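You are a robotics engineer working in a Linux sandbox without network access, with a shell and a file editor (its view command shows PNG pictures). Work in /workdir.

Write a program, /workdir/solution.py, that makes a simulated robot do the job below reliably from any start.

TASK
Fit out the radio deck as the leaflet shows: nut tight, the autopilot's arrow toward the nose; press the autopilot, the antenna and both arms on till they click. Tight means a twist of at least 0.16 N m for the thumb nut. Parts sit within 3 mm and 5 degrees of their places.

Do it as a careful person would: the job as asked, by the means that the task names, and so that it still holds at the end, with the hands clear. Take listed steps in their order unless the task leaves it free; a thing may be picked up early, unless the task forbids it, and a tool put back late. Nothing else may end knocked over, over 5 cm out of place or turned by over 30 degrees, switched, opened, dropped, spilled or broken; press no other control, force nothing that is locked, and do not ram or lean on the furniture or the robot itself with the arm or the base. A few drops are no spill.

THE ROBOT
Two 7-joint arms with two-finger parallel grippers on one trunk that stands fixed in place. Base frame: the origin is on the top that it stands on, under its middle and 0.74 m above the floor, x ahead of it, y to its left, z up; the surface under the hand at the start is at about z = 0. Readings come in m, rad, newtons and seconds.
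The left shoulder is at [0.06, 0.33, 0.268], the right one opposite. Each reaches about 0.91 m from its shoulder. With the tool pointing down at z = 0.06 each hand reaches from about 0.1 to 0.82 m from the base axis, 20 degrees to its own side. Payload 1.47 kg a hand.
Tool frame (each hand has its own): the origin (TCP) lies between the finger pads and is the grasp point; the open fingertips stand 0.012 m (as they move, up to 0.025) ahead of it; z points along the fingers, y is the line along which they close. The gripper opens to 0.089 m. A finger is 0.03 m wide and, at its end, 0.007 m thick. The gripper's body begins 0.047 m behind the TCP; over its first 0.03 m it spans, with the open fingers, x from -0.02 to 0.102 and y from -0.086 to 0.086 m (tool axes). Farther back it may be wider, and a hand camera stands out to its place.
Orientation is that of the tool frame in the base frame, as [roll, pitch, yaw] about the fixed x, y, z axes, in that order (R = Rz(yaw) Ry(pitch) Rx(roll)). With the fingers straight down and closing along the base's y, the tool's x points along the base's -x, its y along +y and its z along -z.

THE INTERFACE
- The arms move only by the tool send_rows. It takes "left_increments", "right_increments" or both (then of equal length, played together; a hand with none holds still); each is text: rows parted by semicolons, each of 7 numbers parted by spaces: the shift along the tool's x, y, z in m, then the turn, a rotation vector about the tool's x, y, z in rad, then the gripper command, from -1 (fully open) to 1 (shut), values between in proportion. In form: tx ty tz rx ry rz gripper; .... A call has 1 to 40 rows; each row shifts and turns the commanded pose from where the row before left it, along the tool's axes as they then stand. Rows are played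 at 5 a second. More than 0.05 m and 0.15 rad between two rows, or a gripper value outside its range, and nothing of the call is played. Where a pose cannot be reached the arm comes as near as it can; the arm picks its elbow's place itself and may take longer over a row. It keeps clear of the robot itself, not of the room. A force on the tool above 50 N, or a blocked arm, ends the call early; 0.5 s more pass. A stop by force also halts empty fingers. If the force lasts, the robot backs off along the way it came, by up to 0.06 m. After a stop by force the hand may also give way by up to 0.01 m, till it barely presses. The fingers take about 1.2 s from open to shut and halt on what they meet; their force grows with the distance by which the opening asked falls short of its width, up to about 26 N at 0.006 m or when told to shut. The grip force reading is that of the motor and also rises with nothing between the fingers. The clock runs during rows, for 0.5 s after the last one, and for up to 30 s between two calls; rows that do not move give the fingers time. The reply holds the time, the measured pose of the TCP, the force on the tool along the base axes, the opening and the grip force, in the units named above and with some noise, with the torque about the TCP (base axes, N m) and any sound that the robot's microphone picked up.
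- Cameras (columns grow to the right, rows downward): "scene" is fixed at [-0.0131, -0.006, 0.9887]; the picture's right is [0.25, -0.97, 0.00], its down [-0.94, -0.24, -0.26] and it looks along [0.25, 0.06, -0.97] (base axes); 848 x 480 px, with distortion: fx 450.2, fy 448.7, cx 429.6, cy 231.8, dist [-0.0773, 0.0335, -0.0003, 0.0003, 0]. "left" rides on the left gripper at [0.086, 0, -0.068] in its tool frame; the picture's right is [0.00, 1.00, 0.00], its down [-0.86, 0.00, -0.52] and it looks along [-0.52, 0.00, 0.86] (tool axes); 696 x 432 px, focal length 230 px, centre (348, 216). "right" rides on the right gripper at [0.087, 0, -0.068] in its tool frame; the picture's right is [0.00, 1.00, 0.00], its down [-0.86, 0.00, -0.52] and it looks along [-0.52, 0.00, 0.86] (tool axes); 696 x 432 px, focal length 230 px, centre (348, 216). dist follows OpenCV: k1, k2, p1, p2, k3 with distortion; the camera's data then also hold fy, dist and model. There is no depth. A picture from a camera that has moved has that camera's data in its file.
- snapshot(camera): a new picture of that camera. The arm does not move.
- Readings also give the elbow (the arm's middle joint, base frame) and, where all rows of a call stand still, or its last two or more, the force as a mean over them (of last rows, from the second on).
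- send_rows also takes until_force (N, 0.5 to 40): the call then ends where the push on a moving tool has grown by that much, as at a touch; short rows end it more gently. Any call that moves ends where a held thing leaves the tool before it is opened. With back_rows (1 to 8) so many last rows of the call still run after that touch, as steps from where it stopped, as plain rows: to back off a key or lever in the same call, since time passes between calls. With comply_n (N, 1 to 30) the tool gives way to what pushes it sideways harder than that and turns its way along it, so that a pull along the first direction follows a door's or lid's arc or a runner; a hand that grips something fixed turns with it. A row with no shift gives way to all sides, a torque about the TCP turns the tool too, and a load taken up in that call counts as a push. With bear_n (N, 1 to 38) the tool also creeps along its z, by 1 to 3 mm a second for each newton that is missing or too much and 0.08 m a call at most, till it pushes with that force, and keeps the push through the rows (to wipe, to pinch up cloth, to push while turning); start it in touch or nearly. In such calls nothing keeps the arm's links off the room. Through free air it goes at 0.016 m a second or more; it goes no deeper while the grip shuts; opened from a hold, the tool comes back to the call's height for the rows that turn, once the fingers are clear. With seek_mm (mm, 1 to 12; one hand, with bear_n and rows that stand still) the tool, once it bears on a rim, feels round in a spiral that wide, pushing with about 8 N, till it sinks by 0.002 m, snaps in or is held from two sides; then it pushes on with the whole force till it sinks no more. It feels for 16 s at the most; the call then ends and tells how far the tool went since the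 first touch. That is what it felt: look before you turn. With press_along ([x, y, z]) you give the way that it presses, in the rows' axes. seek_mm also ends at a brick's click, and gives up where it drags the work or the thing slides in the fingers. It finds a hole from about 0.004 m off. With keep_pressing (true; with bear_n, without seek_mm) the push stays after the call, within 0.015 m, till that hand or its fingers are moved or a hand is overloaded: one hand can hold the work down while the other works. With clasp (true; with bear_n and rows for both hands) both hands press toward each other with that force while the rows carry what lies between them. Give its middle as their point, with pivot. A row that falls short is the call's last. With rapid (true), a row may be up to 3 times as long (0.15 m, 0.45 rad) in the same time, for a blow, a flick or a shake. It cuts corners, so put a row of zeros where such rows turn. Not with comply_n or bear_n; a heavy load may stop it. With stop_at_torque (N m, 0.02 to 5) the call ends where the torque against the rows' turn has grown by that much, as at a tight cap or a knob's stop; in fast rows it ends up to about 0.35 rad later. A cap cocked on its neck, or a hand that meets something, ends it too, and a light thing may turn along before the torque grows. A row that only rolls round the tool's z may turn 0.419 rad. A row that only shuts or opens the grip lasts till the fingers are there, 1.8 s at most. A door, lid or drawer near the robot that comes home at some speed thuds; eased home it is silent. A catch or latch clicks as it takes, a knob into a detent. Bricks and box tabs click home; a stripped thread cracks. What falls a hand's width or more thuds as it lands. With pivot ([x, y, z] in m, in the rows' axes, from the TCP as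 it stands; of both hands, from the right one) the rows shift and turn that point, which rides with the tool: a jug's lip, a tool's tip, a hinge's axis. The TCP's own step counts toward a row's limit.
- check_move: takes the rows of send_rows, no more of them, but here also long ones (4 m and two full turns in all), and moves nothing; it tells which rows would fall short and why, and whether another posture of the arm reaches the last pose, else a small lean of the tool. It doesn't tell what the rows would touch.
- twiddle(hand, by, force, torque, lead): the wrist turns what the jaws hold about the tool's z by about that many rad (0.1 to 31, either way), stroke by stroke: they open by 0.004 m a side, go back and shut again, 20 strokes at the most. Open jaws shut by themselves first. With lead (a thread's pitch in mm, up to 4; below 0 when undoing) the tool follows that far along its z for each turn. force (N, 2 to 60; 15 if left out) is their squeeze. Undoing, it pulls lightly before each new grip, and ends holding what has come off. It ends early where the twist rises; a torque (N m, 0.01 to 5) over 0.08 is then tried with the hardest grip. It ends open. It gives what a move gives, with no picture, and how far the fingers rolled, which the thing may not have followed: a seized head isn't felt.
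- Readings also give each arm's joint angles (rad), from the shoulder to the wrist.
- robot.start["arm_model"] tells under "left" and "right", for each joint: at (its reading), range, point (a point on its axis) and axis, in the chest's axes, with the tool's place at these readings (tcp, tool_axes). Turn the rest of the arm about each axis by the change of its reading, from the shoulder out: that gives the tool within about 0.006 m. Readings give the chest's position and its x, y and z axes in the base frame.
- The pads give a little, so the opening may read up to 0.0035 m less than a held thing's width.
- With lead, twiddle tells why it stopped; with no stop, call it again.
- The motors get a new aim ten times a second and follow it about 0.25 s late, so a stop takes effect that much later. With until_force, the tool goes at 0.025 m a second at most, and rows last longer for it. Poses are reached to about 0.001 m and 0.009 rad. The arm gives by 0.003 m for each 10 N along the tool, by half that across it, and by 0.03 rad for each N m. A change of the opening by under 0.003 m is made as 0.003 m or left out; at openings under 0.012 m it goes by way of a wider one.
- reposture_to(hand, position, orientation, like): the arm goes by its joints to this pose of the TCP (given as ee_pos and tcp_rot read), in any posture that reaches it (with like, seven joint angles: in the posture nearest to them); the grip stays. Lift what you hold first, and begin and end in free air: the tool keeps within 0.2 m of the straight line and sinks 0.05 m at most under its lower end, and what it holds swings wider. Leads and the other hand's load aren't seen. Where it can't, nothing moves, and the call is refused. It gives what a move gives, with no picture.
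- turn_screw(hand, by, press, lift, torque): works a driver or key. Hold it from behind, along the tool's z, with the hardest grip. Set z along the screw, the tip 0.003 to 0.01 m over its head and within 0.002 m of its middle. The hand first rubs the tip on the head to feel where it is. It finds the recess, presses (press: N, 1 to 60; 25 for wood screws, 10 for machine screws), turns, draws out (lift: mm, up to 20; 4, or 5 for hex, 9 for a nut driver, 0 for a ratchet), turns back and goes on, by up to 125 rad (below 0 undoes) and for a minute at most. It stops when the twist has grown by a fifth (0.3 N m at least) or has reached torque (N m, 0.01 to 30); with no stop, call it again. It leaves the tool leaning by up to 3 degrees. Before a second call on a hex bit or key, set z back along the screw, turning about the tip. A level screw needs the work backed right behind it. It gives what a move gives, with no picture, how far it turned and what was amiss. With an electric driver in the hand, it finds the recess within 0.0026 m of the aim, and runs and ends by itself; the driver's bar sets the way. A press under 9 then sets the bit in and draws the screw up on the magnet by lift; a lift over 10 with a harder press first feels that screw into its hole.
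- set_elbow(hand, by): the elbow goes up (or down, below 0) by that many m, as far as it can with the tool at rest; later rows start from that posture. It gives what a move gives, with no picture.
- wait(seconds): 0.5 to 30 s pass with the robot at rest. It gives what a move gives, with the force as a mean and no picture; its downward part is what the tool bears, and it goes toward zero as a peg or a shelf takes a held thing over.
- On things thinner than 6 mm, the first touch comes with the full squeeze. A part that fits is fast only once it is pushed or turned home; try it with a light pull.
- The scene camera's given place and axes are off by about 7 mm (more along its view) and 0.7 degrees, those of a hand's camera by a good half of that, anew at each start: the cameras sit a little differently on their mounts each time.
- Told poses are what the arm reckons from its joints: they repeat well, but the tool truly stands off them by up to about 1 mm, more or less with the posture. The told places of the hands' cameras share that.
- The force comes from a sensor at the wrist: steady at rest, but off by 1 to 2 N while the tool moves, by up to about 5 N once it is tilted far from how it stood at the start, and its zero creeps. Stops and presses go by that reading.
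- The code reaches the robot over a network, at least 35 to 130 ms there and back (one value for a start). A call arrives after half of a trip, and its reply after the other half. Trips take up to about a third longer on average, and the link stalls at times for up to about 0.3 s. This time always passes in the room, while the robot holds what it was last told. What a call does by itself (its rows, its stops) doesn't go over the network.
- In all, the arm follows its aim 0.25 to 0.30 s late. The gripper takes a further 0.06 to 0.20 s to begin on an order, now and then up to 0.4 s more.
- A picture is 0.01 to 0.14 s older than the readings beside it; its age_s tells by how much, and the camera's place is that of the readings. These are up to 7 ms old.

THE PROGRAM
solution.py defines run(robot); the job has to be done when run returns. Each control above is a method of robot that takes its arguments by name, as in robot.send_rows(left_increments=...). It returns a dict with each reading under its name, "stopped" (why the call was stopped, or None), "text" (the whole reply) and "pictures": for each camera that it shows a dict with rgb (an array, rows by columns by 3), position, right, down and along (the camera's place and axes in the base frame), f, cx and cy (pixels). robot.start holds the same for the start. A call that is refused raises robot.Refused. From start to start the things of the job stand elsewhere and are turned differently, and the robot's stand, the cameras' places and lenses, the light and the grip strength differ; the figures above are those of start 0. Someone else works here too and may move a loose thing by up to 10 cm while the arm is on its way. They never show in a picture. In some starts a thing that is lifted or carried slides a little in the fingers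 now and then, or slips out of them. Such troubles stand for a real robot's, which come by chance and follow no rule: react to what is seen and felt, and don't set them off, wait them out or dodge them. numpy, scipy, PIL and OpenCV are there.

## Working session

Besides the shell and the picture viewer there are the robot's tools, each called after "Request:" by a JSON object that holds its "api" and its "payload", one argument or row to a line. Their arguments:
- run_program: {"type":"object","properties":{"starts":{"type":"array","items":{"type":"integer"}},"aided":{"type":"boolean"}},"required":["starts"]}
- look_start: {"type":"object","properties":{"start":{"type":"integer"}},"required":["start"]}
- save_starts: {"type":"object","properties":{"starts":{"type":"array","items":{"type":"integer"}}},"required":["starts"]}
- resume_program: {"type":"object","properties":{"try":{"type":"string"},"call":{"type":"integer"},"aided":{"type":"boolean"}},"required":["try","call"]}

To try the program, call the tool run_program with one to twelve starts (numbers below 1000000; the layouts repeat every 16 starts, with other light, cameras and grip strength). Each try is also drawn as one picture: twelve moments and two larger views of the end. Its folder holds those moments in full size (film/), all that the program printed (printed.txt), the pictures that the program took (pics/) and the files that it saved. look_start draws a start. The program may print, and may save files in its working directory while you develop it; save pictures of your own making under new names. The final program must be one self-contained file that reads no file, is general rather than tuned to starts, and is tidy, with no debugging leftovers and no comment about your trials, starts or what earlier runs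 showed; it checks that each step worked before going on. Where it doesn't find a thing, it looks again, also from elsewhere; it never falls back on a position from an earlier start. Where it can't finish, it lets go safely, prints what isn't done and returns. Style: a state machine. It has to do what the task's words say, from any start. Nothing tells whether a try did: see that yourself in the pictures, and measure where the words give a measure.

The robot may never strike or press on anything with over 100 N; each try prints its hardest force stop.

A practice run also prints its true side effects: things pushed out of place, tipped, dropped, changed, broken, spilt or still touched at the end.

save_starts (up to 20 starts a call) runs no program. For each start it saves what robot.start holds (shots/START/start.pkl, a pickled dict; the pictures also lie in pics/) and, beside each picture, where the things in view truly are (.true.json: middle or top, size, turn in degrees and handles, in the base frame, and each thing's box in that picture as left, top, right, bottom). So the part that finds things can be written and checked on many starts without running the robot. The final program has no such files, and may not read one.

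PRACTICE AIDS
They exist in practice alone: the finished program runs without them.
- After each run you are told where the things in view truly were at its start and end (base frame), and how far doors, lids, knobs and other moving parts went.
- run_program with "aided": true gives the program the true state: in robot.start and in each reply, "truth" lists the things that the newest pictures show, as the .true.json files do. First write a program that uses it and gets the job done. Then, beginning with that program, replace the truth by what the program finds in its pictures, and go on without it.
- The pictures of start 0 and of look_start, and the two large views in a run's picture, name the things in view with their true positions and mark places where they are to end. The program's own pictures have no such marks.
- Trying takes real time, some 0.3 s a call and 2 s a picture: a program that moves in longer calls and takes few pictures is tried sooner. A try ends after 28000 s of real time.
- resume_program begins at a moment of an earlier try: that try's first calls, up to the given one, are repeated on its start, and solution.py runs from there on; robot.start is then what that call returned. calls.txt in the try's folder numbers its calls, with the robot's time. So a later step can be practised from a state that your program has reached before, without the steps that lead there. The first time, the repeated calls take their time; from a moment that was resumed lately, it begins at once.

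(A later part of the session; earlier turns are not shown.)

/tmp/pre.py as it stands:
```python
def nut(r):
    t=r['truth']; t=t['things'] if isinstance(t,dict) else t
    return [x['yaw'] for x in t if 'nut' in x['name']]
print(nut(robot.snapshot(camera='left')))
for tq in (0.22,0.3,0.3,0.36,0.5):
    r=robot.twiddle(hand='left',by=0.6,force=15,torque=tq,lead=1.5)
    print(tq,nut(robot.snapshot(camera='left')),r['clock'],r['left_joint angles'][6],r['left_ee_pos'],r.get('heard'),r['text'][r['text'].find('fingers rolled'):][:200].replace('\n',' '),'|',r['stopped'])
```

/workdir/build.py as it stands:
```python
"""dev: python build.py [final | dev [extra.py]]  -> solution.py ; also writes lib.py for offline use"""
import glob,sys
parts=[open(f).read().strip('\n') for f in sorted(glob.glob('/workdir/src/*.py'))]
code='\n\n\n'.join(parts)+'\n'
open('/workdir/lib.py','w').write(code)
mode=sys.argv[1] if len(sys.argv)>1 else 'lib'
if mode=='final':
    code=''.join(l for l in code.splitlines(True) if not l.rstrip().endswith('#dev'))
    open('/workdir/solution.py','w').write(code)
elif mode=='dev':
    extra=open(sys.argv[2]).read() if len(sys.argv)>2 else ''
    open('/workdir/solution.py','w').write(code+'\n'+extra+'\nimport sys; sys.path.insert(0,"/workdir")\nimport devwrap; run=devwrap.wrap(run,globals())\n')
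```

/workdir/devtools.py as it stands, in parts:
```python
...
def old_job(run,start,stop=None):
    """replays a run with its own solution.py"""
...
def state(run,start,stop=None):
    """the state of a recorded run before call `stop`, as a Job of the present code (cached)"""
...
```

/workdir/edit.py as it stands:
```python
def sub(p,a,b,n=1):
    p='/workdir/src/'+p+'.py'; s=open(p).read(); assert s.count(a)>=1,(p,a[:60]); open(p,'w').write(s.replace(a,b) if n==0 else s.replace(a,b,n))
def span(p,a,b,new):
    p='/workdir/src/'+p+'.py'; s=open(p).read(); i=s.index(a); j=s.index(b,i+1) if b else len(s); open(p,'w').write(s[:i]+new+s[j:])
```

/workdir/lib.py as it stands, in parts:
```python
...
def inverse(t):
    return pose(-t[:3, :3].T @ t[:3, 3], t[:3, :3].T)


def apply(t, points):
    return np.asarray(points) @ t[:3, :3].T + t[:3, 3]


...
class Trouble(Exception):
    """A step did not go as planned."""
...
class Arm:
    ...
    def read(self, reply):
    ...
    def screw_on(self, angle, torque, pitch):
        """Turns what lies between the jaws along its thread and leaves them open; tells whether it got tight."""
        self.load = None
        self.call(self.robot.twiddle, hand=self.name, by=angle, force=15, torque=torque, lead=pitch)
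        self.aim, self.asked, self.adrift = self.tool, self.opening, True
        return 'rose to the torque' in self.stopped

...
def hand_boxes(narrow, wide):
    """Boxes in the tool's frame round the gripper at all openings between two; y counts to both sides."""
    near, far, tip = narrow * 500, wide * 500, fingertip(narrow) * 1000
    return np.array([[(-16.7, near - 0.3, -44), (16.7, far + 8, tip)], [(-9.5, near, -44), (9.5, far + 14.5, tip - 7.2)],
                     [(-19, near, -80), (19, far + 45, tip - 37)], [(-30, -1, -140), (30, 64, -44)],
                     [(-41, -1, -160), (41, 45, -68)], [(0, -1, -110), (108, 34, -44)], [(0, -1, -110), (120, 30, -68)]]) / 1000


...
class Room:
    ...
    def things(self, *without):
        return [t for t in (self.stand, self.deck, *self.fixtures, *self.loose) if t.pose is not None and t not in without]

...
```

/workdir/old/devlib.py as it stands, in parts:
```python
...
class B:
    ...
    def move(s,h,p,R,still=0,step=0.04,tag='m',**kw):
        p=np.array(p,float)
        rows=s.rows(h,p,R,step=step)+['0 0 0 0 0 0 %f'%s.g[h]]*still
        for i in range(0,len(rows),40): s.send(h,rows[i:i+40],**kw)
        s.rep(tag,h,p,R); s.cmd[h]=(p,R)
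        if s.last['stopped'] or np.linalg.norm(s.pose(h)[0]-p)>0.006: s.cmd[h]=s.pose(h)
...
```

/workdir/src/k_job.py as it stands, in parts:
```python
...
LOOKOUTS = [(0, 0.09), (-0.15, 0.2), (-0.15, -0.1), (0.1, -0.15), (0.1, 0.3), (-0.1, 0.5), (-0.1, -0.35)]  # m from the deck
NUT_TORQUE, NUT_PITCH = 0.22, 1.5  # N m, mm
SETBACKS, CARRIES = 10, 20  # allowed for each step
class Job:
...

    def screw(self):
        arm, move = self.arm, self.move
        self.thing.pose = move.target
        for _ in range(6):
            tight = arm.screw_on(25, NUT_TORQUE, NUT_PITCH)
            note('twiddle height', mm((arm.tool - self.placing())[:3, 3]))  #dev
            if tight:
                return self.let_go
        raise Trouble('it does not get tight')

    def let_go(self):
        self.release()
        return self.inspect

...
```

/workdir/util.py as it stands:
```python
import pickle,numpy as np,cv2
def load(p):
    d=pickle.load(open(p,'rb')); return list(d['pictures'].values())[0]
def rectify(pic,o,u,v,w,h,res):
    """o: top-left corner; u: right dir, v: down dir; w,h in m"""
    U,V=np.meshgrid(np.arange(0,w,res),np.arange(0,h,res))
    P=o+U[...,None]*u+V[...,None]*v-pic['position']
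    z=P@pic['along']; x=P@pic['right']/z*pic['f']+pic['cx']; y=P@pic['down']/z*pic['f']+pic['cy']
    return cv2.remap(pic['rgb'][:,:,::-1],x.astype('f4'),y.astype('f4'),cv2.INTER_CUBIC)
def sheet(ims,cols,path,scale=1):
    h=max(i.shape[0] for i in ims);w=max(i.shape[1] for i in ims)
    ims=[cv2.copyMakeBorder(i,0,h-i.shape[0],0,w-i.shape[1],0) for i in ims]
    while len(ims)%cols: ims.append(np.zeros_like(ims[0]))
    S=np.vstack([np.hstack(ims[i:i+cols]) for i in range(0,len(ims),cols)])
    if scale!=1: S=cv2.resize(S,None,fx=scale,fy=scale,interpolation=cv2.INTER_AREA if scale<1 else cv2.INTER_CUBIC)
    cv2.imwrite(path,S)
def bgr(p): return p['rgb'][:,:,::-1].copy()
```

Request:
{"api": "resume_program", "payload": {
  "try": "025_start37",
  "call": 160,
  "aided": true
}}

```text
start 37: the program ran to its end; ended at 492 s after 11 calls; force stops 0; side effects: none; picture: runs/029_start37/film.png
truly, at the start (base frame, m): tail servo middle [0.243, 0.211, 0.022], turned -56.0 degrees; tail servo middle [0.431, 0.205, 0.022], turned -1.0 degrees; clamp bar middle [0.088, 0.066, 0.007], turned 65.0 degrees; battery pack middle [0.173, 0.251, 0.01], turned -27.0 degrees; servo arm middle [0.221, 0.127, 0.019], turned -94.0 degrees; servo arm middle [0.213, 0.019, 0.019], turned -94.0 degrees; thumb nut middle [0.082, 0.096, 0.011], turned -121.0 degrees; autopilot middle [0.446, 0.468, 0.009], turned -28.0 degrees; satellite antenna middle [0.479, 0.139, 0.014], turned -47.0 degrees; radio deck leaflet middle [0.606, 0.157, 0.133], turned -89.0 degrees; receiver box middle [0.387, 0.56, 0.009], turned 0.0 degrees; antenna holder middle [0.452, 0.385, 0.01], turned -90.0 degrees; blue mailer right lid wing middle [0.392, 0.67, 0.002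], turned to 0.0 degrees (shut 90.0, open 0.0); blue mailer right back ear middle [0.304, 0.66, 0.002], turned to 0.0 degrees (shut 90.0, open 0.0); blue mailer right inner wall middle [0.217, 0.581, 0.002], turned to 0.0 degrees (shut 90.0, open 0.0); blue mailer right wall top middle [0.217, 0.615, 0.002], turned to 0.0 degrees (shut 90.0, open 0.0)
truly, at the end (base frame, m): tail servo middle [0.362, 0.118, 0.03], turned 0.0 degrees; tail servo middle [0.362, 0.061, 0.03], turned 0.0 degrees; clamp bar middle [0.354, 0.09, 0.044], turned 89.0 degrees; battery pack middle [0.173, 0.251, 0.01], turned -27.0 degrees; servo arm middle [0.221, 0.127, 0.019], turned -94.0 degrees; servo arm middle [0.213, 0.019, 0.019], turned -94.0 degrees; thumb nut middle [0.353, 0.09, 0.061], turned 175.0 degrees; autopilot middle [0.446, 0.468, 0.009], turned -28.0 degrees; satellite antenna middle [0.479, 0.139, 0.014], turned -47.0 degrees; peg strip middle [0.217, 0.073, 0.01], turned -94.0 degrees; radio deck leaflet middle [0.606, 0.157, 0.133], turned -89.0 degrees; yellow lead plug middle [0.369, -0.222, 0.005], turned -90.0 degrees; antenna holder middle [0.452, 0.385, 0.01], turned -90.0 degrees; yellow signal lead middle [0.275, -0.246, 0.003]; yellow lead plug middle [0.369, -0.27, 0.005], turned -90.0 degrees; blue lead plug middle [0.369, -0.386, 0.005], turned -90.0 degrees
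truly, parts that move: blue mailer right lid wing turns from 90 (shut) to 0 (open) degrees: 0 at the start, 0 to 0 on the way, 0 at the end; blue mailer right back ear turns from 90 (shut) to 0 (open) degrees: 0 at the start, 0 to 0 on the way, 0 at the end; blue mailer right inner wall turns from 90 (shut) to 0 (open) degrees: 0 at the start, 0 to 0 on the way, 0 at the end; blue mailer right wall top turns from 90 (shut) to 0 (open) degrees: 0 at the start, 0 to 0 on the way, 0 at the end
[-159.0]
0.22 [-161.0] 446.8 -0.297 [0.3535, 0.0894, 0.0813] None fingers rolled: 0.017 strokes: 2 stopped: the twist at the wrist rose to the torque asked for | the twist at the wrist rose to the torque asked for
0.3 [-172.0] 459.7 -0.487 [0.3536, 0.089, 0.0811] None fingers rolled: 0.017 strokes: 2 stopped: the twist at the wrist rose to the torque asked for | the twist at the wrist rose to the torque asked for
0.3 [-175.0] 471.9 -0.536 [0.3538, 0.0883, 0.081] None fingers rolled: 0.017 strokes: 2 stopped: the twist at the wrist rose to the torque asked for | the twist at the wrist rose to the torque asked for
0.36 [177.0] 484.7 -0.707 [0.3536, 0.0878, 0.0807] None fingers rolled: 0.017 strokes: 2 stopped: the twist at the wrist rose to the torque asked for | the twist at the wrist rose to the torque asked for
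0.5 [175.0] 491.6 -1.311 [0.3533, 0.0876, 0.0805] None fingers rolled: 0.593 strokes: 1 | None
```

```bash
cd /workdir && : > /tmp/pre.py && cat > /tmp/e.py <<'EOF'
from edit import *
span('k_job',"    def screw(self):","    def let_go(self):",'''    def screw(self):
        """Runs the nut down till it is tight, and then gives it a little more."""
        self.thing.pose = self.move.target
        if not any(self.arm.screw_on(25, TIGHT, NUT_PITCH) for _ in range(6)):
            raise Trouble('it does not get tight')
        self.arm.screw_on(0.6, TIGHTER, NUT_PITCH)
        return self.let_go

''')
sub('k_job',"NUT_TORQUE, NUT_PITCH = 0.22, 1.5  # N m, mm","TIGHT, TIGHTER, NUT_PITCH = 0.22, 0.28, 1.5  # N m, N m, mm")
EOF
./py /tmp/e.py && grep -n -A12 "def screw(self)" src/k_job.py && ./py build.py dev
```

```text
333:    def screw(self):
334-        """Runs the nut down till it is tight, and then gives it a little more."""
335-        self.thing.pose = self.move.target
336-        if not any(self.arm.screw_on(25, TIGHT, NUT_PITCH) for _ in range(6)):
337-            raise Trouble('it does not get tight')
338-        self.arm.screw_on(0.6, TIGHTER, NUT_PITCH)
339-        return self.let_go
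340-
341-    def let_go(self):
342-        self.release()
343-        return self.inspect
344-
345-    def inspect(self):
```

Request:
{"api": "run_program", "payload": {
  "starts": [38,39,40,41,42,43,44,45]
}}

```text
start 38: the program ran to its end; ended at 740 s after 346 calls; force stops 0; side effects: none; picture: runs/030_start38/film.png
truly, at the start (base frame, m): tail servo middle [0.182, -0.084, 0.022], turned 99.0 degrees; tail servo middle [0.374, -0.107, 0.022], turned 160.0 degrees; clamp bar middle [0.158, 0.271, 0.007], turned 91.0 degrees; battery pack middle [0.064, 0.227, 0.01], turned -128.0 degrees; servo arm middle [0.159, 0.143, 0.019], turned -127.0 degrees; servo arm middle [0.094, 0.056, 0.019], turned -127.0 degrees; thumb nut middle [0.226, 0.258, 0.01], turned 76.0 degrees; autopilot middle [0.26, 0.336, 0.009], turned 135.0 degrees; satellite antenna middle [0.339, 0.283, 0.021], turned 174.0 degrees; radio deck leaflet middle [0.562, 0.115, 0.133], turned -92.0 degrees; receiver box middle [0.337, 0.51, 0.009], turned 0.0 degrees; antenna holder middle [0.402, 0.335, 0.01], turned -90.0 degrees; blue mailer right lid wing middle [0.342, 0.62, 0.002], turned to 0.0 degrees (shut 90.0, open 0.0); blue mailer right inner wall middle [0.167, 0.531, 0.002], turned to 0.0 degrees (shut 90.0, open 0.0); blue mailer right back ear middle [0.253, 0.61, 0.002], turned to 0.0 degrees (shut 90.0, open 0.0); blue mailer right wall top middle [0.167, 0.565, 0.002], turned to 0.0 degrees (shut 90.0, open 0.0)
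truly, at the end (base frame, m): tail servo middle [0.312, 0.068, 0.03], turned 0.0 degrees; tail servo middle [0.312, 0.012, 0.03], turned 0.0 degrees; clamp bar middle [0.302, 0.039, 0.044], turned 90.0 degrees; battery pack middle [0.312, 0.184, 0.044], turned -90.0 degrees; servo arm middle [0.322, 0.068, 0.051], turned 0.0 degrees; servo arm middle [0.322, 0.012, 0.051], turned -180.0 degrees; thumb nut middle [0.303, 0.04, 0.061], turned 17.0 degrees; autopilot middle [0.312, 0.124, 0.045], turned -89.0 degrees; satellite antenna middle [0.312, 0.242, 0.066], turned -56.0 degrees; peg strip middle [0.126, 0.1, 0.01], turned -127.0 degrees; radio deck leaflet middle [0.562, 0.115, 0.133], turned -92.0 degrees; blue lead plug middle [0.319, -0.436, 0.005], turned -90.0 degrees; blue lead plug middle [0.319, -0.388, 0.005], turned -90.0 degrees; blue signal lead middle [0.226, -0.412, 0.003]; wiring chart middle [0.578, -0.47, 0.133], turned -90.0 degrees; yellow lead plug middle [0.319, -0.272, 0.005], turned -90.0 degrees
truly, parts that move: blue mailer right lid wing turns from 90 (shut) to 0 (open) degrees: 0 at the start, 0 to 0 on the way, 0 at the end; blue mailer right inner wall turns from 90 (shut) to 0 (open) degrees: 0 at the start, 0 to 0 on the way, 0 at the end; blue mailer right back ear turns from 90 (shut) to 0 (open) degrees: 0 at the start, 0 to 0 on the way, 0 at the end; blue mailer right wall top turns from 90 (shut) to 0 (open) degrees: 0 at the start, 0 to 0 on the way, 0 at the end; blue mailer right outer wall turns from 90 (shut) to 0 (open) degrees: -0 at the start, -0 to -0 on the way, -0 at the end; blue mailer right front ear turns from 90 (shut) to 0 (open) degrees: -0 at the start, -0 to -0 on the way, -0 at the end; blue mailer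 back wall turns from 90 (shut) to 0 (open) degrees: -0 at the start, -0 to -0 on the way, -0 at the end; blue mailer lid turns from 90 (shut) to 0 (open) degrees: -0 at the start, -0 to -0 on the way, -0 at the end
antenna: the hand met something on its way down
antenna: the hand met something on its way down
The radio deck is fitted out.

start 39: the program ran to its end; ended at 592 s after 255 calls; force stops 0; side effects: none; picture: runs/030_start39/film.png
truly, at the start (base frame, m): tail servo middle [0.452, 0.211, 0.022], turned 60.0 degrees; tail servo middle [0.458, 0.088, 0.022], turned -61.0 degrees; clamp bar middle [0.104, 0.104, 0.007], turned -168.0 degrees; battery pack middle [0.294, 0.42, 0.01], turned -43.0 degrees; servo arm middle [0.246, 0.131, 0.019], turned -75.0 degrees; servo arm middle [0.275, 0.027, 0.019], turned -75.0 degrees; thumb nut middle [0.235, 0.323, 0.01], turned -167.0 degrees; autopilot middle [0.254, 0.216, 0.009], turned 37.0 degrees; satellite antenna middle [0.122, 0.211, 0.021], turned -169.0 degrees; antenna holder middle [0.452, 0.385, 0.01], turned -90.0 degrees; receiver box middle [0.387, 0.56, 0.009], turned 0.0 degrees; radio deck leaflet middle [0.601, 0.146, 0.133], turned -89.0 degrees; blue mailer right lid wing middle [0.392, 0.67, 0.002], turned to 0.0 degrees (shut 90.0, open 0.0); blue mailer right inner wall middle [0.217, 0.581, 0.002], turned to 0.0 degrees (shut 90.0, open 0.0); blue mailer right back ear middle [0.303, 0.66, 0.002], turned to 0.0 degrees (shut 90.0, open 0.0); blue mailer right wall top middle [0.217, 0.615, 0.002], turned to 0.0 degrees (shut 90.0, open 0.0)
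truly, at the end (base frame, m): tail servo middle [0.362, 0.118, 0.03], turned 0.0 degrees; tail servo middle [0.362, 0.062, 0.03], turned 0.0 degrees; clamp bar middle [0.352, 0.09, 0.044], turned -90.0 degrees; battery pack middle [0.362, 0.234, 0.044], turned -90.0 degrees; servo arm middle [0.372, 0.062, 0.051], turned -180.0 degrees; servo arm middle [0.372, 0.118, 0.051], turned 180.0 degrees; thumb nut middle [0.353, 0.09, 0.061], turned -53.0 degrees; autopilot middle [0.362, 0.174, 0.045], turned -90.0 degrees; satellite antenna middle [0.362, 0.292, 0.066], turned -60.0 degrees; peg strip middle [0.26, 0.079, 0.01], turned -75.0 degrees; radio deck leaflet middle [0.601, 0.146, 0.133], turned -89.0 degrees; blue lead plug middle [0.369, -0.386, 0.005], turned -90.0 degrees; blue signal lead middle [0.275, -0.362, 0.003]; blue lead plug middle [0.369, -0.338, 0.005], turned -90.0 degrees; receiver box middle [0.387, 0.56, 0.009], turned 0.0 degrees; yellow lead plug middle [0.369, -0.222, 0.005], turned -90.0 degrees
truly, parts that move: blue mailer right lid wing turns from 90 (shut) to 0 (open) degrees: 0 at the start, 0 to 0 on the way, 0 at the end; blue mailer right inner wall turns from 90 (shut) to 0 (open) degrees: 0 at the start, 0 to 0 on the way, 0 at the end; blue mailer right back ear turns from 90 (shut) to 0 (open) degrees: 0 at the start, 0 to 0 on the way, 0 at the end; blue mailer right wall top turns from 90 (shut) to 0 (open) degrees: 0 at the start, 0 to 0 on the way, 0 at the end; blue mailer right outer wall turns from 90 (shut) to 0 (open) degrees: -0 at the start, -0 to -0 on the way, -0 at the end
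The radio deck is fitted out.

start 40: the program ran to its end; ended at 823 s after 396 calls; force stops 0; side effects: none; picture: runs/030_start40/film.png
truly, at the start (base frame, m): tail servo middle [0.39, 0.024, 0.022], turned -10.0 degrees; tail servo middle [0.46, 0.189, 0.022], turned -81.0 degrees; clamp bar middle [0.107, 0.211, 0.007], turned 139.0 degrees; battery pack middle [0.157, 0.421, 0.01], turned -152.0 degrees; servo arm middle [0.243, 0.223, 0.019], turned -96.0 degrees; servo arm middle [0.232, 0.115, 0.019], turned -96.0 degrees; thumb nut middle [0.274, 0.18, 0.01], turned -136.0 degrees; autopilot middle [0.29, 0.343, 0.009], turned 48.0 degrees; satellite antenna middle [0.372, 0.504, 0.021], turned 71.0 degrees; radio deck leaflet middle [0.618, 0.289, 0.133], turned -94.0 degrees; yellow lead plug middle [0.369, -0.122, 0.005], turned -90.0 degrees; peg strip middle [0.238, 0.169, 0.01], turned -96.0 degrees; yellow lead plug middle [0.369, -0.17, 0.005], turned -90.0 degrees; antenna holder middle [0.452, 0.485, 0.01], turned -90.0 degrees; yellow signal lead middle [0.275, -0.146, 0.003]; receiver box middle [0.387, 0.66, 0.009], turned 0.0 degrees
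truly, at the end (base frame, m): tail servo middle [0.362, 0.218, 0.03], turned -1.0 degrees; tail servo middle [0.362, 0.162, 0.03], turned -1.0 degrees; clamp bar middle [0.353, 0.19, 0.044], turned 90.0 degrees; battery pack middle [0.362, 0.334, 0.044], turned -90.0 degrees; servo arm middle [0.372, 0.162, 0.051], turned -180.0 degrees; servo arm middle [0.372, 0.218, 0.051], turned 1.0 degrees; thumb nut middle [0.353, 0.19, 0.061], turned -173.0 degrees; autopilot middle [0.362, 0.274, 0.045], turned -90.0 degrees; satellite antenna middle [0.362, 0.392, 0.066], turned -161.0 degrees; peg strip middle [0.238, 0.17, 0.01], turned -96.0 degrees; radio deck leaflet middle [0.618, 0.289, 0.133], turned -94.0 degrees; blue lead plug middle [0.369, -0.286, 0.005], turned -90.0 degrees; blue signal lead middle [0.275, -0.262, 0.003]; blue lead plug middle [0.369, -0.238, 0.005], turned -90.0 degrees; yellow lead plug middle [0.369, -0.122, 0.005], turned -90.0 degrees; yellow lead plug middle [0.369, -0.17, 0.005], turned -90.0 degrees
truly, parts that move: blue mailer right inner wall turns from 90 (shut) to 0 (open) degrees: 0 at the start, 0 to 0 on the way, 0 at the end; blue mailer right lid wing turns from 90 (shut) to 0 (open) degrees: 0 at the start, 0 to 0 on the way, 0 at the end; blue mailer right back ear turns from 90 (shut) to 0 (open) degrees: 0 at the start, 0 to 0 on the way, 0 at the end; blue mailer right wall top turns from 90 (shut) to 0 (open) degrees: 0 at the start, 0 to 0 on the way, 0 at the end; blue mailer right outer wall turns from 90 (shut) to 0 (open) degrees: -0 at the start, -0 to -0 on the way, -0 at the end; blue mailer right front ear turns from 90 (shut) to 0 (open) degrees: -0 at the start, -0 to -0 on the way, -0 at the end
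clamp bar: the clamp bar slipped out of the fingers
clamp bar: there is no free way to carry it
battery: the battery slipped out of the fingers
battery: the hand met something on its way down
battery: the hand met something on its way down
antenna: the antenna slipped out of the fingers
The radio deck is fitted out.

start 41: the program ran to its end; ended at 707 s after 322 calls; force stops 0; side effects: none; picture: runs/030_start41/film.png
truly, at the start (base frame, m): tail servo middle [0.233, 0.478, 0.022], turned -48.0 degrees; tail servo middle [0.409, 0.056, 0.022], turned -107.0 degrees; clamp bar middle [0.197, 0.536, 0.007], turned 166.0 degrees; battery pack middle [0.367, 0.434, 0.01], turned 98.0 degrees; servo arm middle [0.232, 0.282, 0.019], turned -129.0 degrees; servo arm middle [0.164, 0.197, 0.019], turned -129.0 degrees; thumb nut middle [0.162, 0.487, 0.01], turned 67.0 degrees; autopilot middle [0.374, 0.529, 0.009], turned 46.0 degrees; satellite antenna middle [0.472, 0.201, 0.021], turned 79.0 degrees; radio deck leaflet middle [0.622, 0.219, 0.133], turned -90.0 degrees; yellow lead plug middle [0.369, -0.122, 0.005], turned -90.0 degrees; antenna holder middle [0.452, 0.485, 0.01], turned -90.0 degrees; yellow lead plug middle [0.369, -0.17, 0.005], turned -90.0 degrees; yellow signal lead middle [0.275, -0.146, 0.003]; receiver box middle [0.387, 0.66, 0.009], turned 0.0 degrees; peg strip middle [0.198, 0.239, 0.01], turned -129.0 degrees
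truly, at the end (base frame, m): tail servo middle [0.362, 0.218, 0.03], turned 0.0 degrees; tail servo middle [0.362, 0.162, 0.03], turned 0.0 degrees; clamp bar middle [0.353, 0.19, 0.044], turned 89.0 degrees; battery pack middle [0.362, 0.334, 0.044], turned 90.0 degrees; servo arm middle [0.372, 0.162, 0.051], turned 179.0 degrees; servo arm middle [0.372, 0.218, 0.051], turned 180.0 degrees; thumb nut middle [0.353, 0.19, 0.061], turned -78.0 degrees; autopilot middle [0.362, 0.274, 0.045], turned -90.0 degrees; satellite antenna middle [0.362, 0.392, 0.066], turned 30.0 degrees; peg strip middle [0.199, 0.24, 0.01], turned -129.0 degrees; radio deck leaflet middle [0.622, 0.219, 0.133], turned -90.0 degrees; blue lead plug middle [0.369, -0.286, 0.005], turned -90.0 degrees; blue signal lead middle [0.275, -0.262, 0.003]; blue lead plug middle [0.369, -0.238, 0.005], turned -90.0 degrees; yellow lead plug middle [0.369, -0.122, 0.005], turned -90.0 degrees; yellow lead plug middle [0.369, -0.17, 0.005], turned -90.0 degrees
truly, parts that move: blue mailer right inner wall turns from 90 (shut) to 0 (open) degrees: 0 at the start, 0 to 0 on the way, 0 at the end; blue mailer right lid wing turns from 90 (shut) to 0 (open) degrees: 0 at the start, 0 to 0 on the way, 0 at the end; blue mailer right back ear turns from 90 (shut) to 0 (open) degrees: 0 at the start, 0 to 0 on the way, 0 at the end; blue mailer right wall top turns from 90 (shut) to 0 (open) degrees: 0 at the start, 0 to 0 on the way, 0 at the end; blue mailer right outer wall turns from 90 (shut) to 0 (open) degrees: -0 at the start, -0 to -0 on the way, -0 at the end; blue mailer right front ear turns from 90 (shut) to 0 (open) degrees: -0 at the start, -0 to -0 on the way, -0 at the end
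clamp bar: the clamp bar slipped out of the fingers
battery: the battery slipped out of the fingers
The radio deck is fitted out.

start 42: the program ran to its end; ended at 573 s after 262 calls; force stops 0; side effects: none; picture: runs/030_start42/film.png
truly, at the start (base frame, m): tail servo middle [0.477, 0.115, 0.022], turned -149.0 degrees; tail servo middle [0.437, 0.196, 0.022], turned -136.0 degrees; clamp bar middle [0.304, 0.064, 0.007], turned -134.0 degrees; battery pack middle [0.202, 0.363, 0.01], turned -71.0 degrees; servo arm middle [0.196, 0.2, 0.019], turned -80.0 degrees; servo arm middle [0.215, 0.094, 0.019], turned -80.0 degrees; thumb nut middle [0.478, 0.412, 0.01], turned 124.0 degrees; autopilot middle [0.149, 0.45, 0.009], turned 179.0 degrees; satellite antenna middle [0.445, 0.315, 0.029], turned 179.0 degrees; yellow lead plug middle [0.369, -0.122, 0.005], turned -90.0 degrees; radio deck leaflet middle [0.631, 0.241, 0.133], turned -90.0 degrees; yellow lead plug middle [0.369, -0.17, 0.005], turned -90.0 degrees; yellow signal lead middle [0.275, -0.146, 0.003]; antenna holder middle [0.452, 0.485, 0.01], turned -90.0 degrees; blue lead plug middle [0.369, -0.238, 0.005], turned -90.0 degrees; peg strip middle [0.205, 0.147, 0.01], turned -80.0 degrees
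truly, at the end (base frame, m): tail servo middle [0.362, 0.218, 0.03], turned 0.0 degrees; tail servo middle [0.362, 0.162, 0.03], turned 0.0 degrees; clamp bar middle [0.352, 0.19, 0.044], turned -90.0 degrees; battery pack middle [0.362, 0.334, 0.044], turned -89.0 degrees; servo arm middle [0.372, 0.162, 0.051], turned 0.0 degrees; servo arm middle [0.372, 0.218, 0.051], turned 178.0 degrees; thumb nut middle [0.353, 0.19, 0.061], turned -11.0 degrees; autopilot middle [0.362, 0.274, 0.045], turned -90.0 degrees; satellite antenna middle [0.362, 0.392, 0.066], turned -154.0 degrees; peg strip middle [0.205, 0.147, 0.01], turned -80.0 degrees; radio deck leaflet middle [0.631, 0.241, 0.133], turned -90.0 degrees; blue lead plug middle [0.369, -0.286, 0.005], turned -90.0 degrees; blue signal lead middle [0.275, -0.262, 0.003]; blue lead plug middle [0.369, -0.238, 0.005], turned -90.0 degrees; receiver box middle [0.387, 0.66, 0.009], turned 0.0 degrees; yellow lead plug middle [0.369, -0.122, 0.005], turned -90.0 degrees
truly, parts that move: blue mailer right inner wall turns from 90 (shut) to 0 (open) degrees: 0 at the start, 0 to 0 on the way, 0 at the end; blue mailer right lid wing turns from 90 (shut) to 0 (open) degrees: 0 at the start, 0 to 0 on the way, 0 at the end; blue mailer right back ear turns from 90 (shut) to 0 (open) degrees: 0 at the start, 0 to 0 on the way, 0 at the end; blue mailer right wall top turns from 90 (shut) to 0 (open) degrees: 0 at the start, 0 to 0 on the way, 0 at the end; blue mailer right outer wall turns from 90 (shut) to 0 (open) degrees: -0 at the start, -0 to -0 on the way, -0 at the end; blue mailer right front ear turns from 90 (shut) to 0 (open) degrees: -0 at the start, -0 to -0 on the way, -0 at the end
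rear servo: the hand met something on its way down
The radio deck is fitted out.

start 43: the program ran to its end; ended at 647 s after 299 calls; force stops 0; side effects: none; picture: runs/030_start43/film.png
truly, at the start (base frame, m): tail servo middle [0.187, 0.14, 0.022], turned -143.0 degrees; tail servo middle [0.434, 0.316, 0.022], turned -146.0 degrees; clamp bar middle [0.233, 0.449, 0.007], turned 65.0 degrees; battery pack middle [0.214, 0.602, 0.01], turned 9.0 degrees; servo arm middle [0.237, 0.368, 0.019], turned -91.0 degrees; servo arm middle [0.234, 0.26, 0.019], turned -91.0 degrees; thumb nut middle [0.171, 0.296, 0.01], turned 12.0 degrees; autopilot middle [0.363, 0.54, 0.009], turned -90.0 degrees; satellite antenna middle [0.158, 0.508, 0.021], turned 46.0 degrees; blue mailer right front ear middle [0.13, 0.86, 0.002], turned to -0.0 degrees (shut 90.0, open 0.0); blue mailer right inner wall middle [0.217, 0.781, 0.002], turned to 0.0 degrees (shut 90.0, open 0.0); yellow lead plug middle [0.369, -0.022, 0.005], turned -90.0 degrees; blue mailer right wall top middle [0.217, 0.815, 0.002], turned to 0.0 degrees (shut 90.0, open 0.0); yellow lead plug middle [0.369, -0.07, 0.005], turned -90.0 degrees; blue mailer right outer wall middle [0.217, 0.85, 0.002], turned to -0.0 degrees (shut 90.0, open 0.0); yellow signal lead middle [0.275, -0.046, 0.003]
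truly, at the end (base frame, m): tail servo middle [0.362, 0.318, 0.03], turned 0.0 degrees; tail servo middle [0.362, 0.262, 0.03], turned 0.0 degrees; clamp bar middle [0.353, 0.289, 0.044], turned -91.0 degrees; battery pack middle [0.362, 0.434, 0.044], turned -90.0 degrees; servo arm middle [0.372, 0.318, 0.051], turned 179.0 degrees; servo arm middle [0.372, 0.262, 0.051], turned 0.0 degrees; thumb nut middle [0.353, 0.29, 0.061], turned -47.0 degrees; autopilot middle [0.362, 0.374, 0.045], turned -90.0 degrees; satellite antenna middle [0.362, 0.492, 0.066], turned 33.0 degrees; peg strip middle [0.233, 0.315, 0.01], turned -94.0 degrees; radio deck leaflet middle [0.618, 0.321, 0.133], turned -88.0 degrees; antenna holder middle [0.452, 0.585, 0.01], turned -90.0 degrees; receiver box middle [0.387, 0.76, 0.009], turned 0.0 degrees; blue lead plug middle [0.369, -0.186, 0.005], turned -90.0 degrees; yellow lead plug middle [0.369, -0.022, 0.005], turned -90.0 degrees; blue signal lead middle [0.275, -0.162, 0.003]
truly, parts that move: blue mailer right front ear turns from 90 (shut) to 0 (open) degrees: -0 at the start, -0 to -0 on the way, -0 at the end; blue mailer right inner wall turns from 90 (shut) to 0 (open) degrees: 0 at the start, 0 to 0 on the way, 0 at the end; blue mailer right wall top turns from 90 (shut) to 0 (open) degrees: 0 at the start, 0 to 0 on the way, 0 at the end; blue mailer right outer wall turns from 90 (shut) to 0 (open) degrees: -0 at the start, -0 to -0 on the way, -0 at the end; blue mailer front wall turns from 90 (shut) to 0 (open) degrees: 0 at the start, 0 to 0 on the way, 0 at the end; blue mailer right lid wing turns from 90 (shut) to 0 (open) degrees: 0 at the start, 0 to 0 on the way, 0 at the end; blue mailer right back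 ear turns from 90 (shut) to 0 (open) degrees: 0 at the start, 0 to 0 on the way, 0 at the end
The radio deck is fitted out.

start 44: the program ran to its end; ended at 532 s after 227 calls; force stops 0; side effects: none; picture: runs/030_start44/film.png
truly, at the start (base frame, m): tail servo middle [0.459, 0.218, 0.022], turned 121.0 degrees; tail servo middle [0.288, -0.136, 0.022], turned -46.0 degrees; clamp bar middle [0.114, 0.148, 0.007], turned -10.0 degrees; battery pack middle [0.199, 0.373, 0.01], turned 90.0 degrees; servo arm middle [0.209, 0.145, 0.019], turned -97.0 degrees; servo arm middle [0.196, 0.038, 0.019], turned -97.0 degrees; thumb nut middle [0.453, -0.025, 0.01], turned -104.0 degrees; autopilot middle [0.171, 0.267, 0.009], turned -164.0 degrees; satellite antenna middle [0.322, 0.372, 0.021], turned -87.0 degrees; radio deck leaflet middle [0.613, 0.212, 0.133], turned -85.0 degrees; receiver box middle [0.387, 0.56, 0.009], turned 0.0 degrees; peg strip middle [0.202, 0.091, 0.01], turned -97.0 degrees; blue mailer right lid wing middle [0.392, 0.67, 0.002], turned to 0.0 degrees (shut 90.0, open 0.0); blue mailer right back ear middle [0.303, 0.66, 0.002], turned to 0.0 degrees (shut 90.0, open 0.0); yellow lead plug middle [0.369, -0.222, 0.005], turned -90.0 degrees; blue mailer right inner wall middle [0.217, 0.581, 0.002], turned to 0.0 degrees (shut 90.0, open 0.0)
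truly, at the end (base frame, m): tail servo middle [0.362, 0.062, 0.03], turned 0.0 degrees; tail servo middle [0.362, 0.118, 0.03], turned 0.0 degrees; clamp bar middle [0.353, 0.09, 0.044], turned -90.0 degrees; battery pack middle [0.362, 0.234, 0.044], turned 90.0 degrees; servo arm middle [0.372, 0.118, 0.051], turned 177.0 degrees; servo arm middle [0.372, 0.062, 0.051], turned 179.0 degrees; thumb nut middle [0.353, 0.09, 0.061], turned 22.0 degrees; autopilot middle [0.362, 0.174, 0.045], turned -90.0 degrees; satellite antenna middle [0.362, 0.292, 0.066], turned -31.0 degrees; peg strip middle [0.202, 0.091, 0.01], turned -97.0 degrees; radio deck leaflet middle [0.613, 0.212, 0.133], turned -85.0 degrees; antenna holder middle [0.452, 0.385, 0.01], turned -90.0 degrees; blue lead plug middle [0.369, -0.386, 0.005], turned -90.0 degrees; blue signal lead middle [0.275, -0.362, 0.003]; blue lead plug middle [0.369, -0.338, 0.005], turned -90.0 degrees; receiver box middle [0.387, 0.56, 0.009], turned 0.0 degrees
truly, parts that move: blue mailer right lid wing turns from 90 (shut) to 0 (open) degrees: 0 at the start, 0 to 0 on the way, 0 at the end; blue mailer right back ear turns from 90 (shut) to 0 (open) degrees: 0 at the start, 0 to 0 on the way, 0 at the end; blue mailer right inner wall turns from 90 (shut) to 0 (open) degrees: 0 at the start, 0 to 0 on the way, 0 at the end; blue mailer right wall top turns from 90 (shut) to 0 (open) degrees: 0 at the start, 0 to 0 on the way, 0 at the end; blue mailer right outer wall turns from 90 (shut) to 0 (open) degrees: -0 at the start, -0 to -0 on the way, -0 at the end; blue mailer right front ear turns from 90 (shut) to 0 (open) degrees: -0 at the start, -0 to -0 on the way, -0 at the end
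The radio deck is fitted out.

start 45: the program ran to its end; ended at 711 s after 337 calls; force stops 0; side effects: none; picture: runs/030_start45/film.png
truly, at the start (base frame, m): tail servo middle [0.349, 0.19, 0.022], turned -99.0 degrees; tail servo middle [0.185, 0.284, 0.022], turned -7.0 degrees; clamp bar middle [0.149, 0.196, 0.007], turned -83.0 degrees; battery pack middle [0.212, 0.545, 0.01], turned -62.0 degrees; servo arm middle [0.17, 0.445, 0.019], turned -62.0 degrees; servo arm middle [0.22, 0.349, 0.019], turned -62.0 degrees; thumb nut middle [0.176, 0.214, 0.01], turned 154.0 degrees; autopilot middle [0.301, 0.639, 0.009], turned 176.0 degrees; satellite antenna middle [0.409, 0.424, 0.021], turned 30.0 degrees; yellow lead plug middle [0.319, 0.028, 0.005], turned -90.0 degrees; yellow lead plug middle [0.319, -0.02, 0.005], turned -90.0 degrees; wiring chart middle [0.578, -0.17, 0.133], turned -90.0 degrees; blue lead plug middle [0.319, -0.088, 0.005], turned -90.0 degrees; yellow signal lead middle [0.225, 0.004, 0.003]; blue lead plug middle [0.319, -0.136, 0.005], turned -90.0 degrees; blue mailer right inner wall middle [0.167, 0.831, 0.002], turned to 0.0 degrees (shut 90.0, open 0.0)
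truly, at the end (base frame, m): tail servo middle [0.312, 0.312, 0.03], turned 0.0 degrees; tail servo middle [0.312, 0.368, 0.03], turned 0.0 degrees; clamp bar middle [0.303, 0.341, 0.044], turned 90.0 degrees; battery pack middle [0.312, 0.484, 0.044], turned -90.0 degrees; servo arm middle [0.322, 0.368, 0.051], turned 179.0 degrees; servo arm middle [0.322, 0.312, 0.051], turned -180.0 degrees; thumb nut middle [0.303, 0.34, 0.061], turned 150.0 degrees; autopilot middle [0.312, 0.424, 0.045], turned -90.0 degrees; satellite antenna middle [0.312, 0.542, 0.066], turned 34.0 degrees; peg strip middle [0.194, 0.397, 0.01], turned -63.0 degrees; radio deck leaflet middle [0.58, 0.475, 0.133], turned -91.0 degrees; antenna holder middle [0.402, 0.635, 0.01], turned -90.0 degrees; receiver box middle [0.337, 0.81, 0.009], turned 0.0 degrees; yellow lead plug middle [0.319, 0.028, 0.005], turned -90.0 degrees; blue lead plug middle [0.319, -0.136, 0.005], turned -90.0 degrees; wiring chart middle [0.578, -0.17, 0.133], turned -90.0 degrees
truly, parts that move: blue mailer right inner wall turns from 90 (shut) to 0 (open) degrees: 0 at the start, 0 to 0 on the way, 0 at the end; blue mailer right wall top turns from 90 (shut) to 0 (open) degrees: 0 at the start, 0 to 0 on the way, 0 at the end; blue mailer right front ear turns from 90 (shut) to 0 (open) degrees: -0 at the start, -0 to -0 on the way, -0 at the end; blue mailer right outer wall turns from 90 (shut) to 0 (open) degrees: -0 at the start, -0 to -0 on the way, -0 at the end; blue mailer right lid wing turns from 90 (shut) to 0 (open) degrees: 0 at the start, 0 to 0 on the way, 0 at the end; blue mailer right back ear turns from 90 (shut) to 0 (open) degrees: 0 at the start, 0 to 0 on the way, 0 at the end
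front servo: it does not go into its seat
The radio deck is fitted out.
```

```bash
cd /workdir && cp -r src bak/src_h && for s in 38 40 42; do echo "=== $s"; W=210 ./lg 30 $s STEP 900 | grep -B7 "TROUBLE the hand met" | grep -v "^--"; done
```

```text
=== 38
move left 4.5 final tip [ 0.7  0.  42.1] z [-0.7071  0.     -0.7071] 0.042 0.006 0.003 [0. 0. 0.]
  #267 sr l t=600.2 p=[0.1802, 0.0097, 0.1598] f=[-0.2, -0.1, -0.4] w=0.0541
  #268 rp l t=605.9 p=[0.2359, 0.0328, 0.1202] f=[-0.5, -0.4, -0.2] w=0.0541
hover [ 0.8  0.4 -0.1] [-0.  0. -0.] sup 1.00 agr 0.52 px 1303 share 1.00 sd [0.2 0.2 0.4]
  #270 sr l n=6 {'until_force': 6} t=609.1 p=[0.2309, 0.0317, 0.0644] f=[-0.3, 0.0, 0.3] w=0.0541
hover [ 0.3 -0.2 -0.1] [-0.   0.   0.1] sup 0.98 agr 0.48 px 2448 share 1.00 sd [0.2 0.1 0.4]
  #272 sr l n=4 {'until_force': 6} t=611.4 p=[0.2187, 0.0266, 0.0507] f=[-0.4, 0.1, 1.3] w=0.0541 stopped in row 4 (left hand): TOUCH
TROUBLE the hand met something on its way down
move left 7.5 final tip [ 0.7  0.  42.1] z [-0.7071  0.     -0.7071] 0.042 0.006 0.003 [0. 0. 0.]
  #281 sr l t=626.6 p=[0.179, 0.0128, 0.16] f=[0.2, -0.1, -0.2] w=0.0541
  #282 rp l t=632.3 p=[0.235, 0.0329, 0.1199] f=[-0.6, 0.0, 0.0] w=0.0541
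hover [ 0.9  0.4 -0.1] [-0.  0.  0.] sup 0.97 agr 0.53 px 1300 share 1.00 sd [0.2 0.2 0.4]
  #284 sr l n=6 {'until_force': 6} t=635.7 p=[0.2312, 0.0317, 0.0647] f=[-0.3, -0.3, 0.3] w=0.0541
hover [ 0.5 -0.5 -0.1] [-0.   0.   0.3] sup 0.99 agr 0.48 px 2400 share 1.00 sd [0.2 0.1 0.4]
  #286 sr l n=4 {'until_force': 6} t=637.9 p=[0.2183, 0.0265, 0.0511] f=[-0.2, 0.2, 2.2] w=0.0541 stopped in row 4 (left hand): TOUCH
TROUBLE the hand met something on its way down
=== 40
move left 3.1 final tip [7.2 0.  9.5] z [ 0.5    0.    -0.866] 0.034 0.006 0.003 [0. 0. 0.]
  #262 sr l t=592.5 p=[0.1806, 0.4278, 0.16] f=[0.4, 0.1, 1.3] w=0.0456
  #263 rp l t=595.7 p=[0.1564, 0.4111, 0.1205] f=[0.1, -0.4, 0.8] w=0.0456
hover [ 0.4 -0.3 -0.2] [ 0. -0. -0.] sup 0.85 agr 0.46 px 3512 share 1.00 sd [0.4 0.1 0.4]
  #265 sr l n=6 {'until_force': 6} t=598.9 p=[0.1555, 0.4108, 0.0688] f=[0.3, -0.3, 1.0] w=0.0456
hover [-0.7  0.3 -0.3] [ 0. -0.  0.] sup 0.90 agr 0.47 px 3872 share 1.00 sd [0.5 0.1 0.3]
  #267 sr l n=5 {'until_force': 6} t=601.2 p=[0.1422, 0.413, 0.0457] f=[0.2, -0.3, 0.9] w=0.0456  | left hand out of reach, approached as far as the arm can: row 4 (row 4: the arm would meet the robot's body; s
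TROUBLE the hand met something on its way down
move left 6.1 final tip [7.2 0.  9.5] z [ 0.5    0.    -0.866] 0.034 0.006 0.003 [0. 0. 0.]
  #276 sr l t=616.4 p=[0.1669, 0.4329, 0.1605] f=[0.3, -0.2, 1.0] w=0.0456
  #277 rp l t=619.6 p=[0.157, 0.412, 0.1198] f=[0.1, -0.5, 0.9] w=0.0456
hover [ 0.3 -0.2 -0.2] [ 0.  -0.   0.1] sup 0.89 agr 0.46 px 3508 share 1.00 sd [0.4 0.1 0.4]
  #279 sr l n=6 {'until_force': 6} t=622.8 p=[0.1555, 0.4115, 0.0677] f=[0.1, -0.4, 1.0] w=0.0456
hover [-0.6  0.1 -0.3] [-0.  -0.  -0.2] sup 0.91 agr 0.47 px 3888 share 1.00 sd [0.5 0.1 0.3]
  #281 sr l n=5 {'until_force': 6} t=625.1 p=[0.1409, 0.4131, 0.0437] f=[0.2, -0.4, 0.9] w=0.0456  | left hand out of reach, approached as far as the arm can: row 4 (row 4: the arm would meet the robot's body; 
TROUBLE the hand met something on its way down
=== 42
move left 3.2 final tip [ 3.   0.  30.4] z [ 0.  0. -1.] 0.02 0.0025 0.0018 [0. 0. 0.]
  #43 sr l t=73.0 p=[0.3745, 0.2196, 0.1199] f=[0.3, 0.0, -0.1] w=0.026
  #44 rp l t=76.4 p=[0.434, 0.195, 0.1203] f=[0.1, 0.3, 0.2] w=0.026
hover [ 0.2 -0.1  0. ] [ 0. -0.  0.] sup 0.89 agr 0.59 px 1589 share 0.99 sd [0.3 0.2 0.4]
  #46 sr l n=4 {'until_force': 6} t=78.8 p=[0.4341, 0.1947, 0.0838] f=[0.1, 0.3, 0.1] w=0.026
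hover [-0.2 -0.2 -0. ] [ 0.   0.  -0.1] sup 0.90 agr 0.59 px 2224 share 0.97 sd [0.2 0.2 0.4]
  #48 sr l n=4 {'until_force': 6} t=81.2 p=[0.4346, 0.1944, 0.058] f=[0.5, 0.5, 0.8] w=0.026 stopped in row 4 (left hand): TOUCH
TROUBLE the hand met something on its way down
```

```bash
cd /workdir && cat > dev/x.py <<'EOF'
from devtools import *
for s,call in ((38,272),(38,286),(42,48),(40,267)):
    j,m=old_job(30,s,call+1) if 0 else (None,None)
    j=state(30,s,call)
    r=j.calls[call][2]; arm=j.left; arm.read(r); T=arm.tool
    print('==',s,call,T[:3,3].round(4),'z',T[:3,2].round(2),'x',T[:3,0].round(2),'op',arm.opening,'torque',r['left_torque'],'f',r['left_ft_force'],arm.joints)
    print(r['text'][:600].replace('\n',' ') if s==40 else r['stopped'])
    boxes=hand_boxes(arm.opening,arm.opening)
    for th in j.room.things():
        p=apply(inverse(T)@th.pose,th.shape.cloud); q=p.copy(); q[:,1]=abs(q[:,1])
        d=np.array([np.linalg.norm(np.maximum(np.maximum(lo-q,q-hi),0),axis=1) for lo,hi in boxes])
        b,k=np.unravel_index(d.argmin(),d.shape)
        if d.min()<0.02: print('  ',th.kind.name,'box',b,'gap',(d.min()*1000).round(1),'at tool',(p[k]*1000).round(),'world',apply(T,p[k]).round(3))
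EOF
./py dev/x.py
```

```text
== 38 272 [0.2187 0.0266 0.0507] z [-0.66 -0.24 -0.71] x [-0.67 -0.25  0.7 ] op 0.0541 torque [0.05, -0.17, 0.03] f [-0.4, 0.1, 1.3] [ 0.621  0.241  0.089  2.417  0.747  1.072 -2.646]
stopped in row 4 (left hand): the force on the tool changed by as much as was asked; the commanded pose now lies on the row's line, as far along as the tool got
   deck box 4 gap 6.2 at tool [-47. -17. -67.] world [0.3   0.038 0.065]
   clamp bar box 3 gap 13.8 at tool [-44. -55. -45.] world [ 0.297 -0.003  0.052]
   servo box 3 gap 18.2 at tool [-48. -48. -39.] world [0.293 0.002 0.045]
   antenna box 0 gap 8.9 at tool [-1. 19. 26.] world [0.196 0.039 0.032]
   servo arm box 4 gap 16.3 at tool [-57. -47. -65.] world [0.316 0.012 0.057]
   thumb nut box 4 gap 0.0 at tool [-41. -28. -70.] world [0.301 0.027 0.071]
== 38 286 [0.2183 0.0265 0.0511] z [-0.66 -0.24 -0.71] x [-0.67 -0.24  0.71] op 0.0541 torque [0.07, -0.25, 0.03] f [-0.2, 0.2, 2.2] [ 0.635  0.241  0.073  2.416  0.75   1.077 -2.653]
stopped in row 4 (left hand): the force on the tool changed by as much as was asked; the commanded pose now lies on the row's line, as far along as the tool got
   deck box 4 gap 6.5 at tool [-47. -17. -67.] world [0.3   0.038 0.065]
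   clamp bar box 3 gap 14.4 at tool [-44. -55. -45.] world [ 0.297 -0.003  0.052]
   servo box 3 gap 18.7 at tool [-48. -48. -39.] world [0.293 0.002 0.045]
   antenna box 0 gap 8.9 at tool [-2. 19. 26.] world [0.196 0.039 0.032]
   servo arm box 4 gap 16.7 at tool [-57. -47. -66.] world [0.316 0.012 0.057]
   thumb nut box 4 gap 0.0 at tool [-41. -27. -69.] world [0.3   0.028 0.071]
== 42 48 [0.4346 0.1944 0.058 ] z [-0. -0. -1.] x [-0.72 -0.7   0.  ] op 0.026 torque [-0.06, 0.03, 0.0] f [0.5, 0.5, 0.8] [ 0.389  0.084 -0.044  2.505  0.012  0.555 -2.033]
stopped in row 4 (left hand): the force on the tool changed by as much as was asked; the commanded pose now lies on the row's line, as far along as the tool got
   deck box 0 gap 0.3 at tool [15. 21. 24.] world [0.409 0.199 0.035]
   servo box 2 gap 19.1 at tool [26. 61.  5.] world [0.373 0.22  0.053]
   servo box 0 gap 2.5 at tool [16. 10. 22.] world [0.416 0.191 0.036]
== 40 267 [0.1422 0.413  0.0457] z [-0.5   0.06 -0.87] x [ 0.86 -0.1  -0.5 ] op 0.0456 torque [0.04, -0.01, -0.02] f [0.2, -0.3, 0.9] [-0.353 -0.485 -0.028  3.094 -0.295  1.025 -0.271]
clock: 601.2 left_ee_pos: [0.1422, 0.413, 0.0457] left_tcp_rot: [3.141, 0.523, -0.114] left_ft_force: [0.2, -0.3, 0.9] left_torque: [0.04, -0.01, -0.02] left_opening: 0.0456 left_finger_force: 0.0 left_joint angles: [-0.353, -0.485, -0.028, 3.094, -0.295, 1.025, -0.271] left_elbow: [-0.025, 0.3, 0.552] left hand out of reach, approached as far as the arm can: row 4 (row 4: the arm would meet the robot's body; short by 0.008 m and 0.0 rad) right_ee_pos: [0.3002, -0.3598, 0.4] right_tcp_rot: [-3.14, 0.002, 0.003] right_ft_force: [-1.0, 0.5, -0.6] right_torque: [-0.07, -0.12, -0.02] right_opening
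   stand box 2 gap 18.7 at tool [-34.  74.  -6.] world [0.107 0.343 0.068]
   battery box 0 gap 5.2 at tool [ 16. -17.  23.] world [0.146 0.43  0.018]
```

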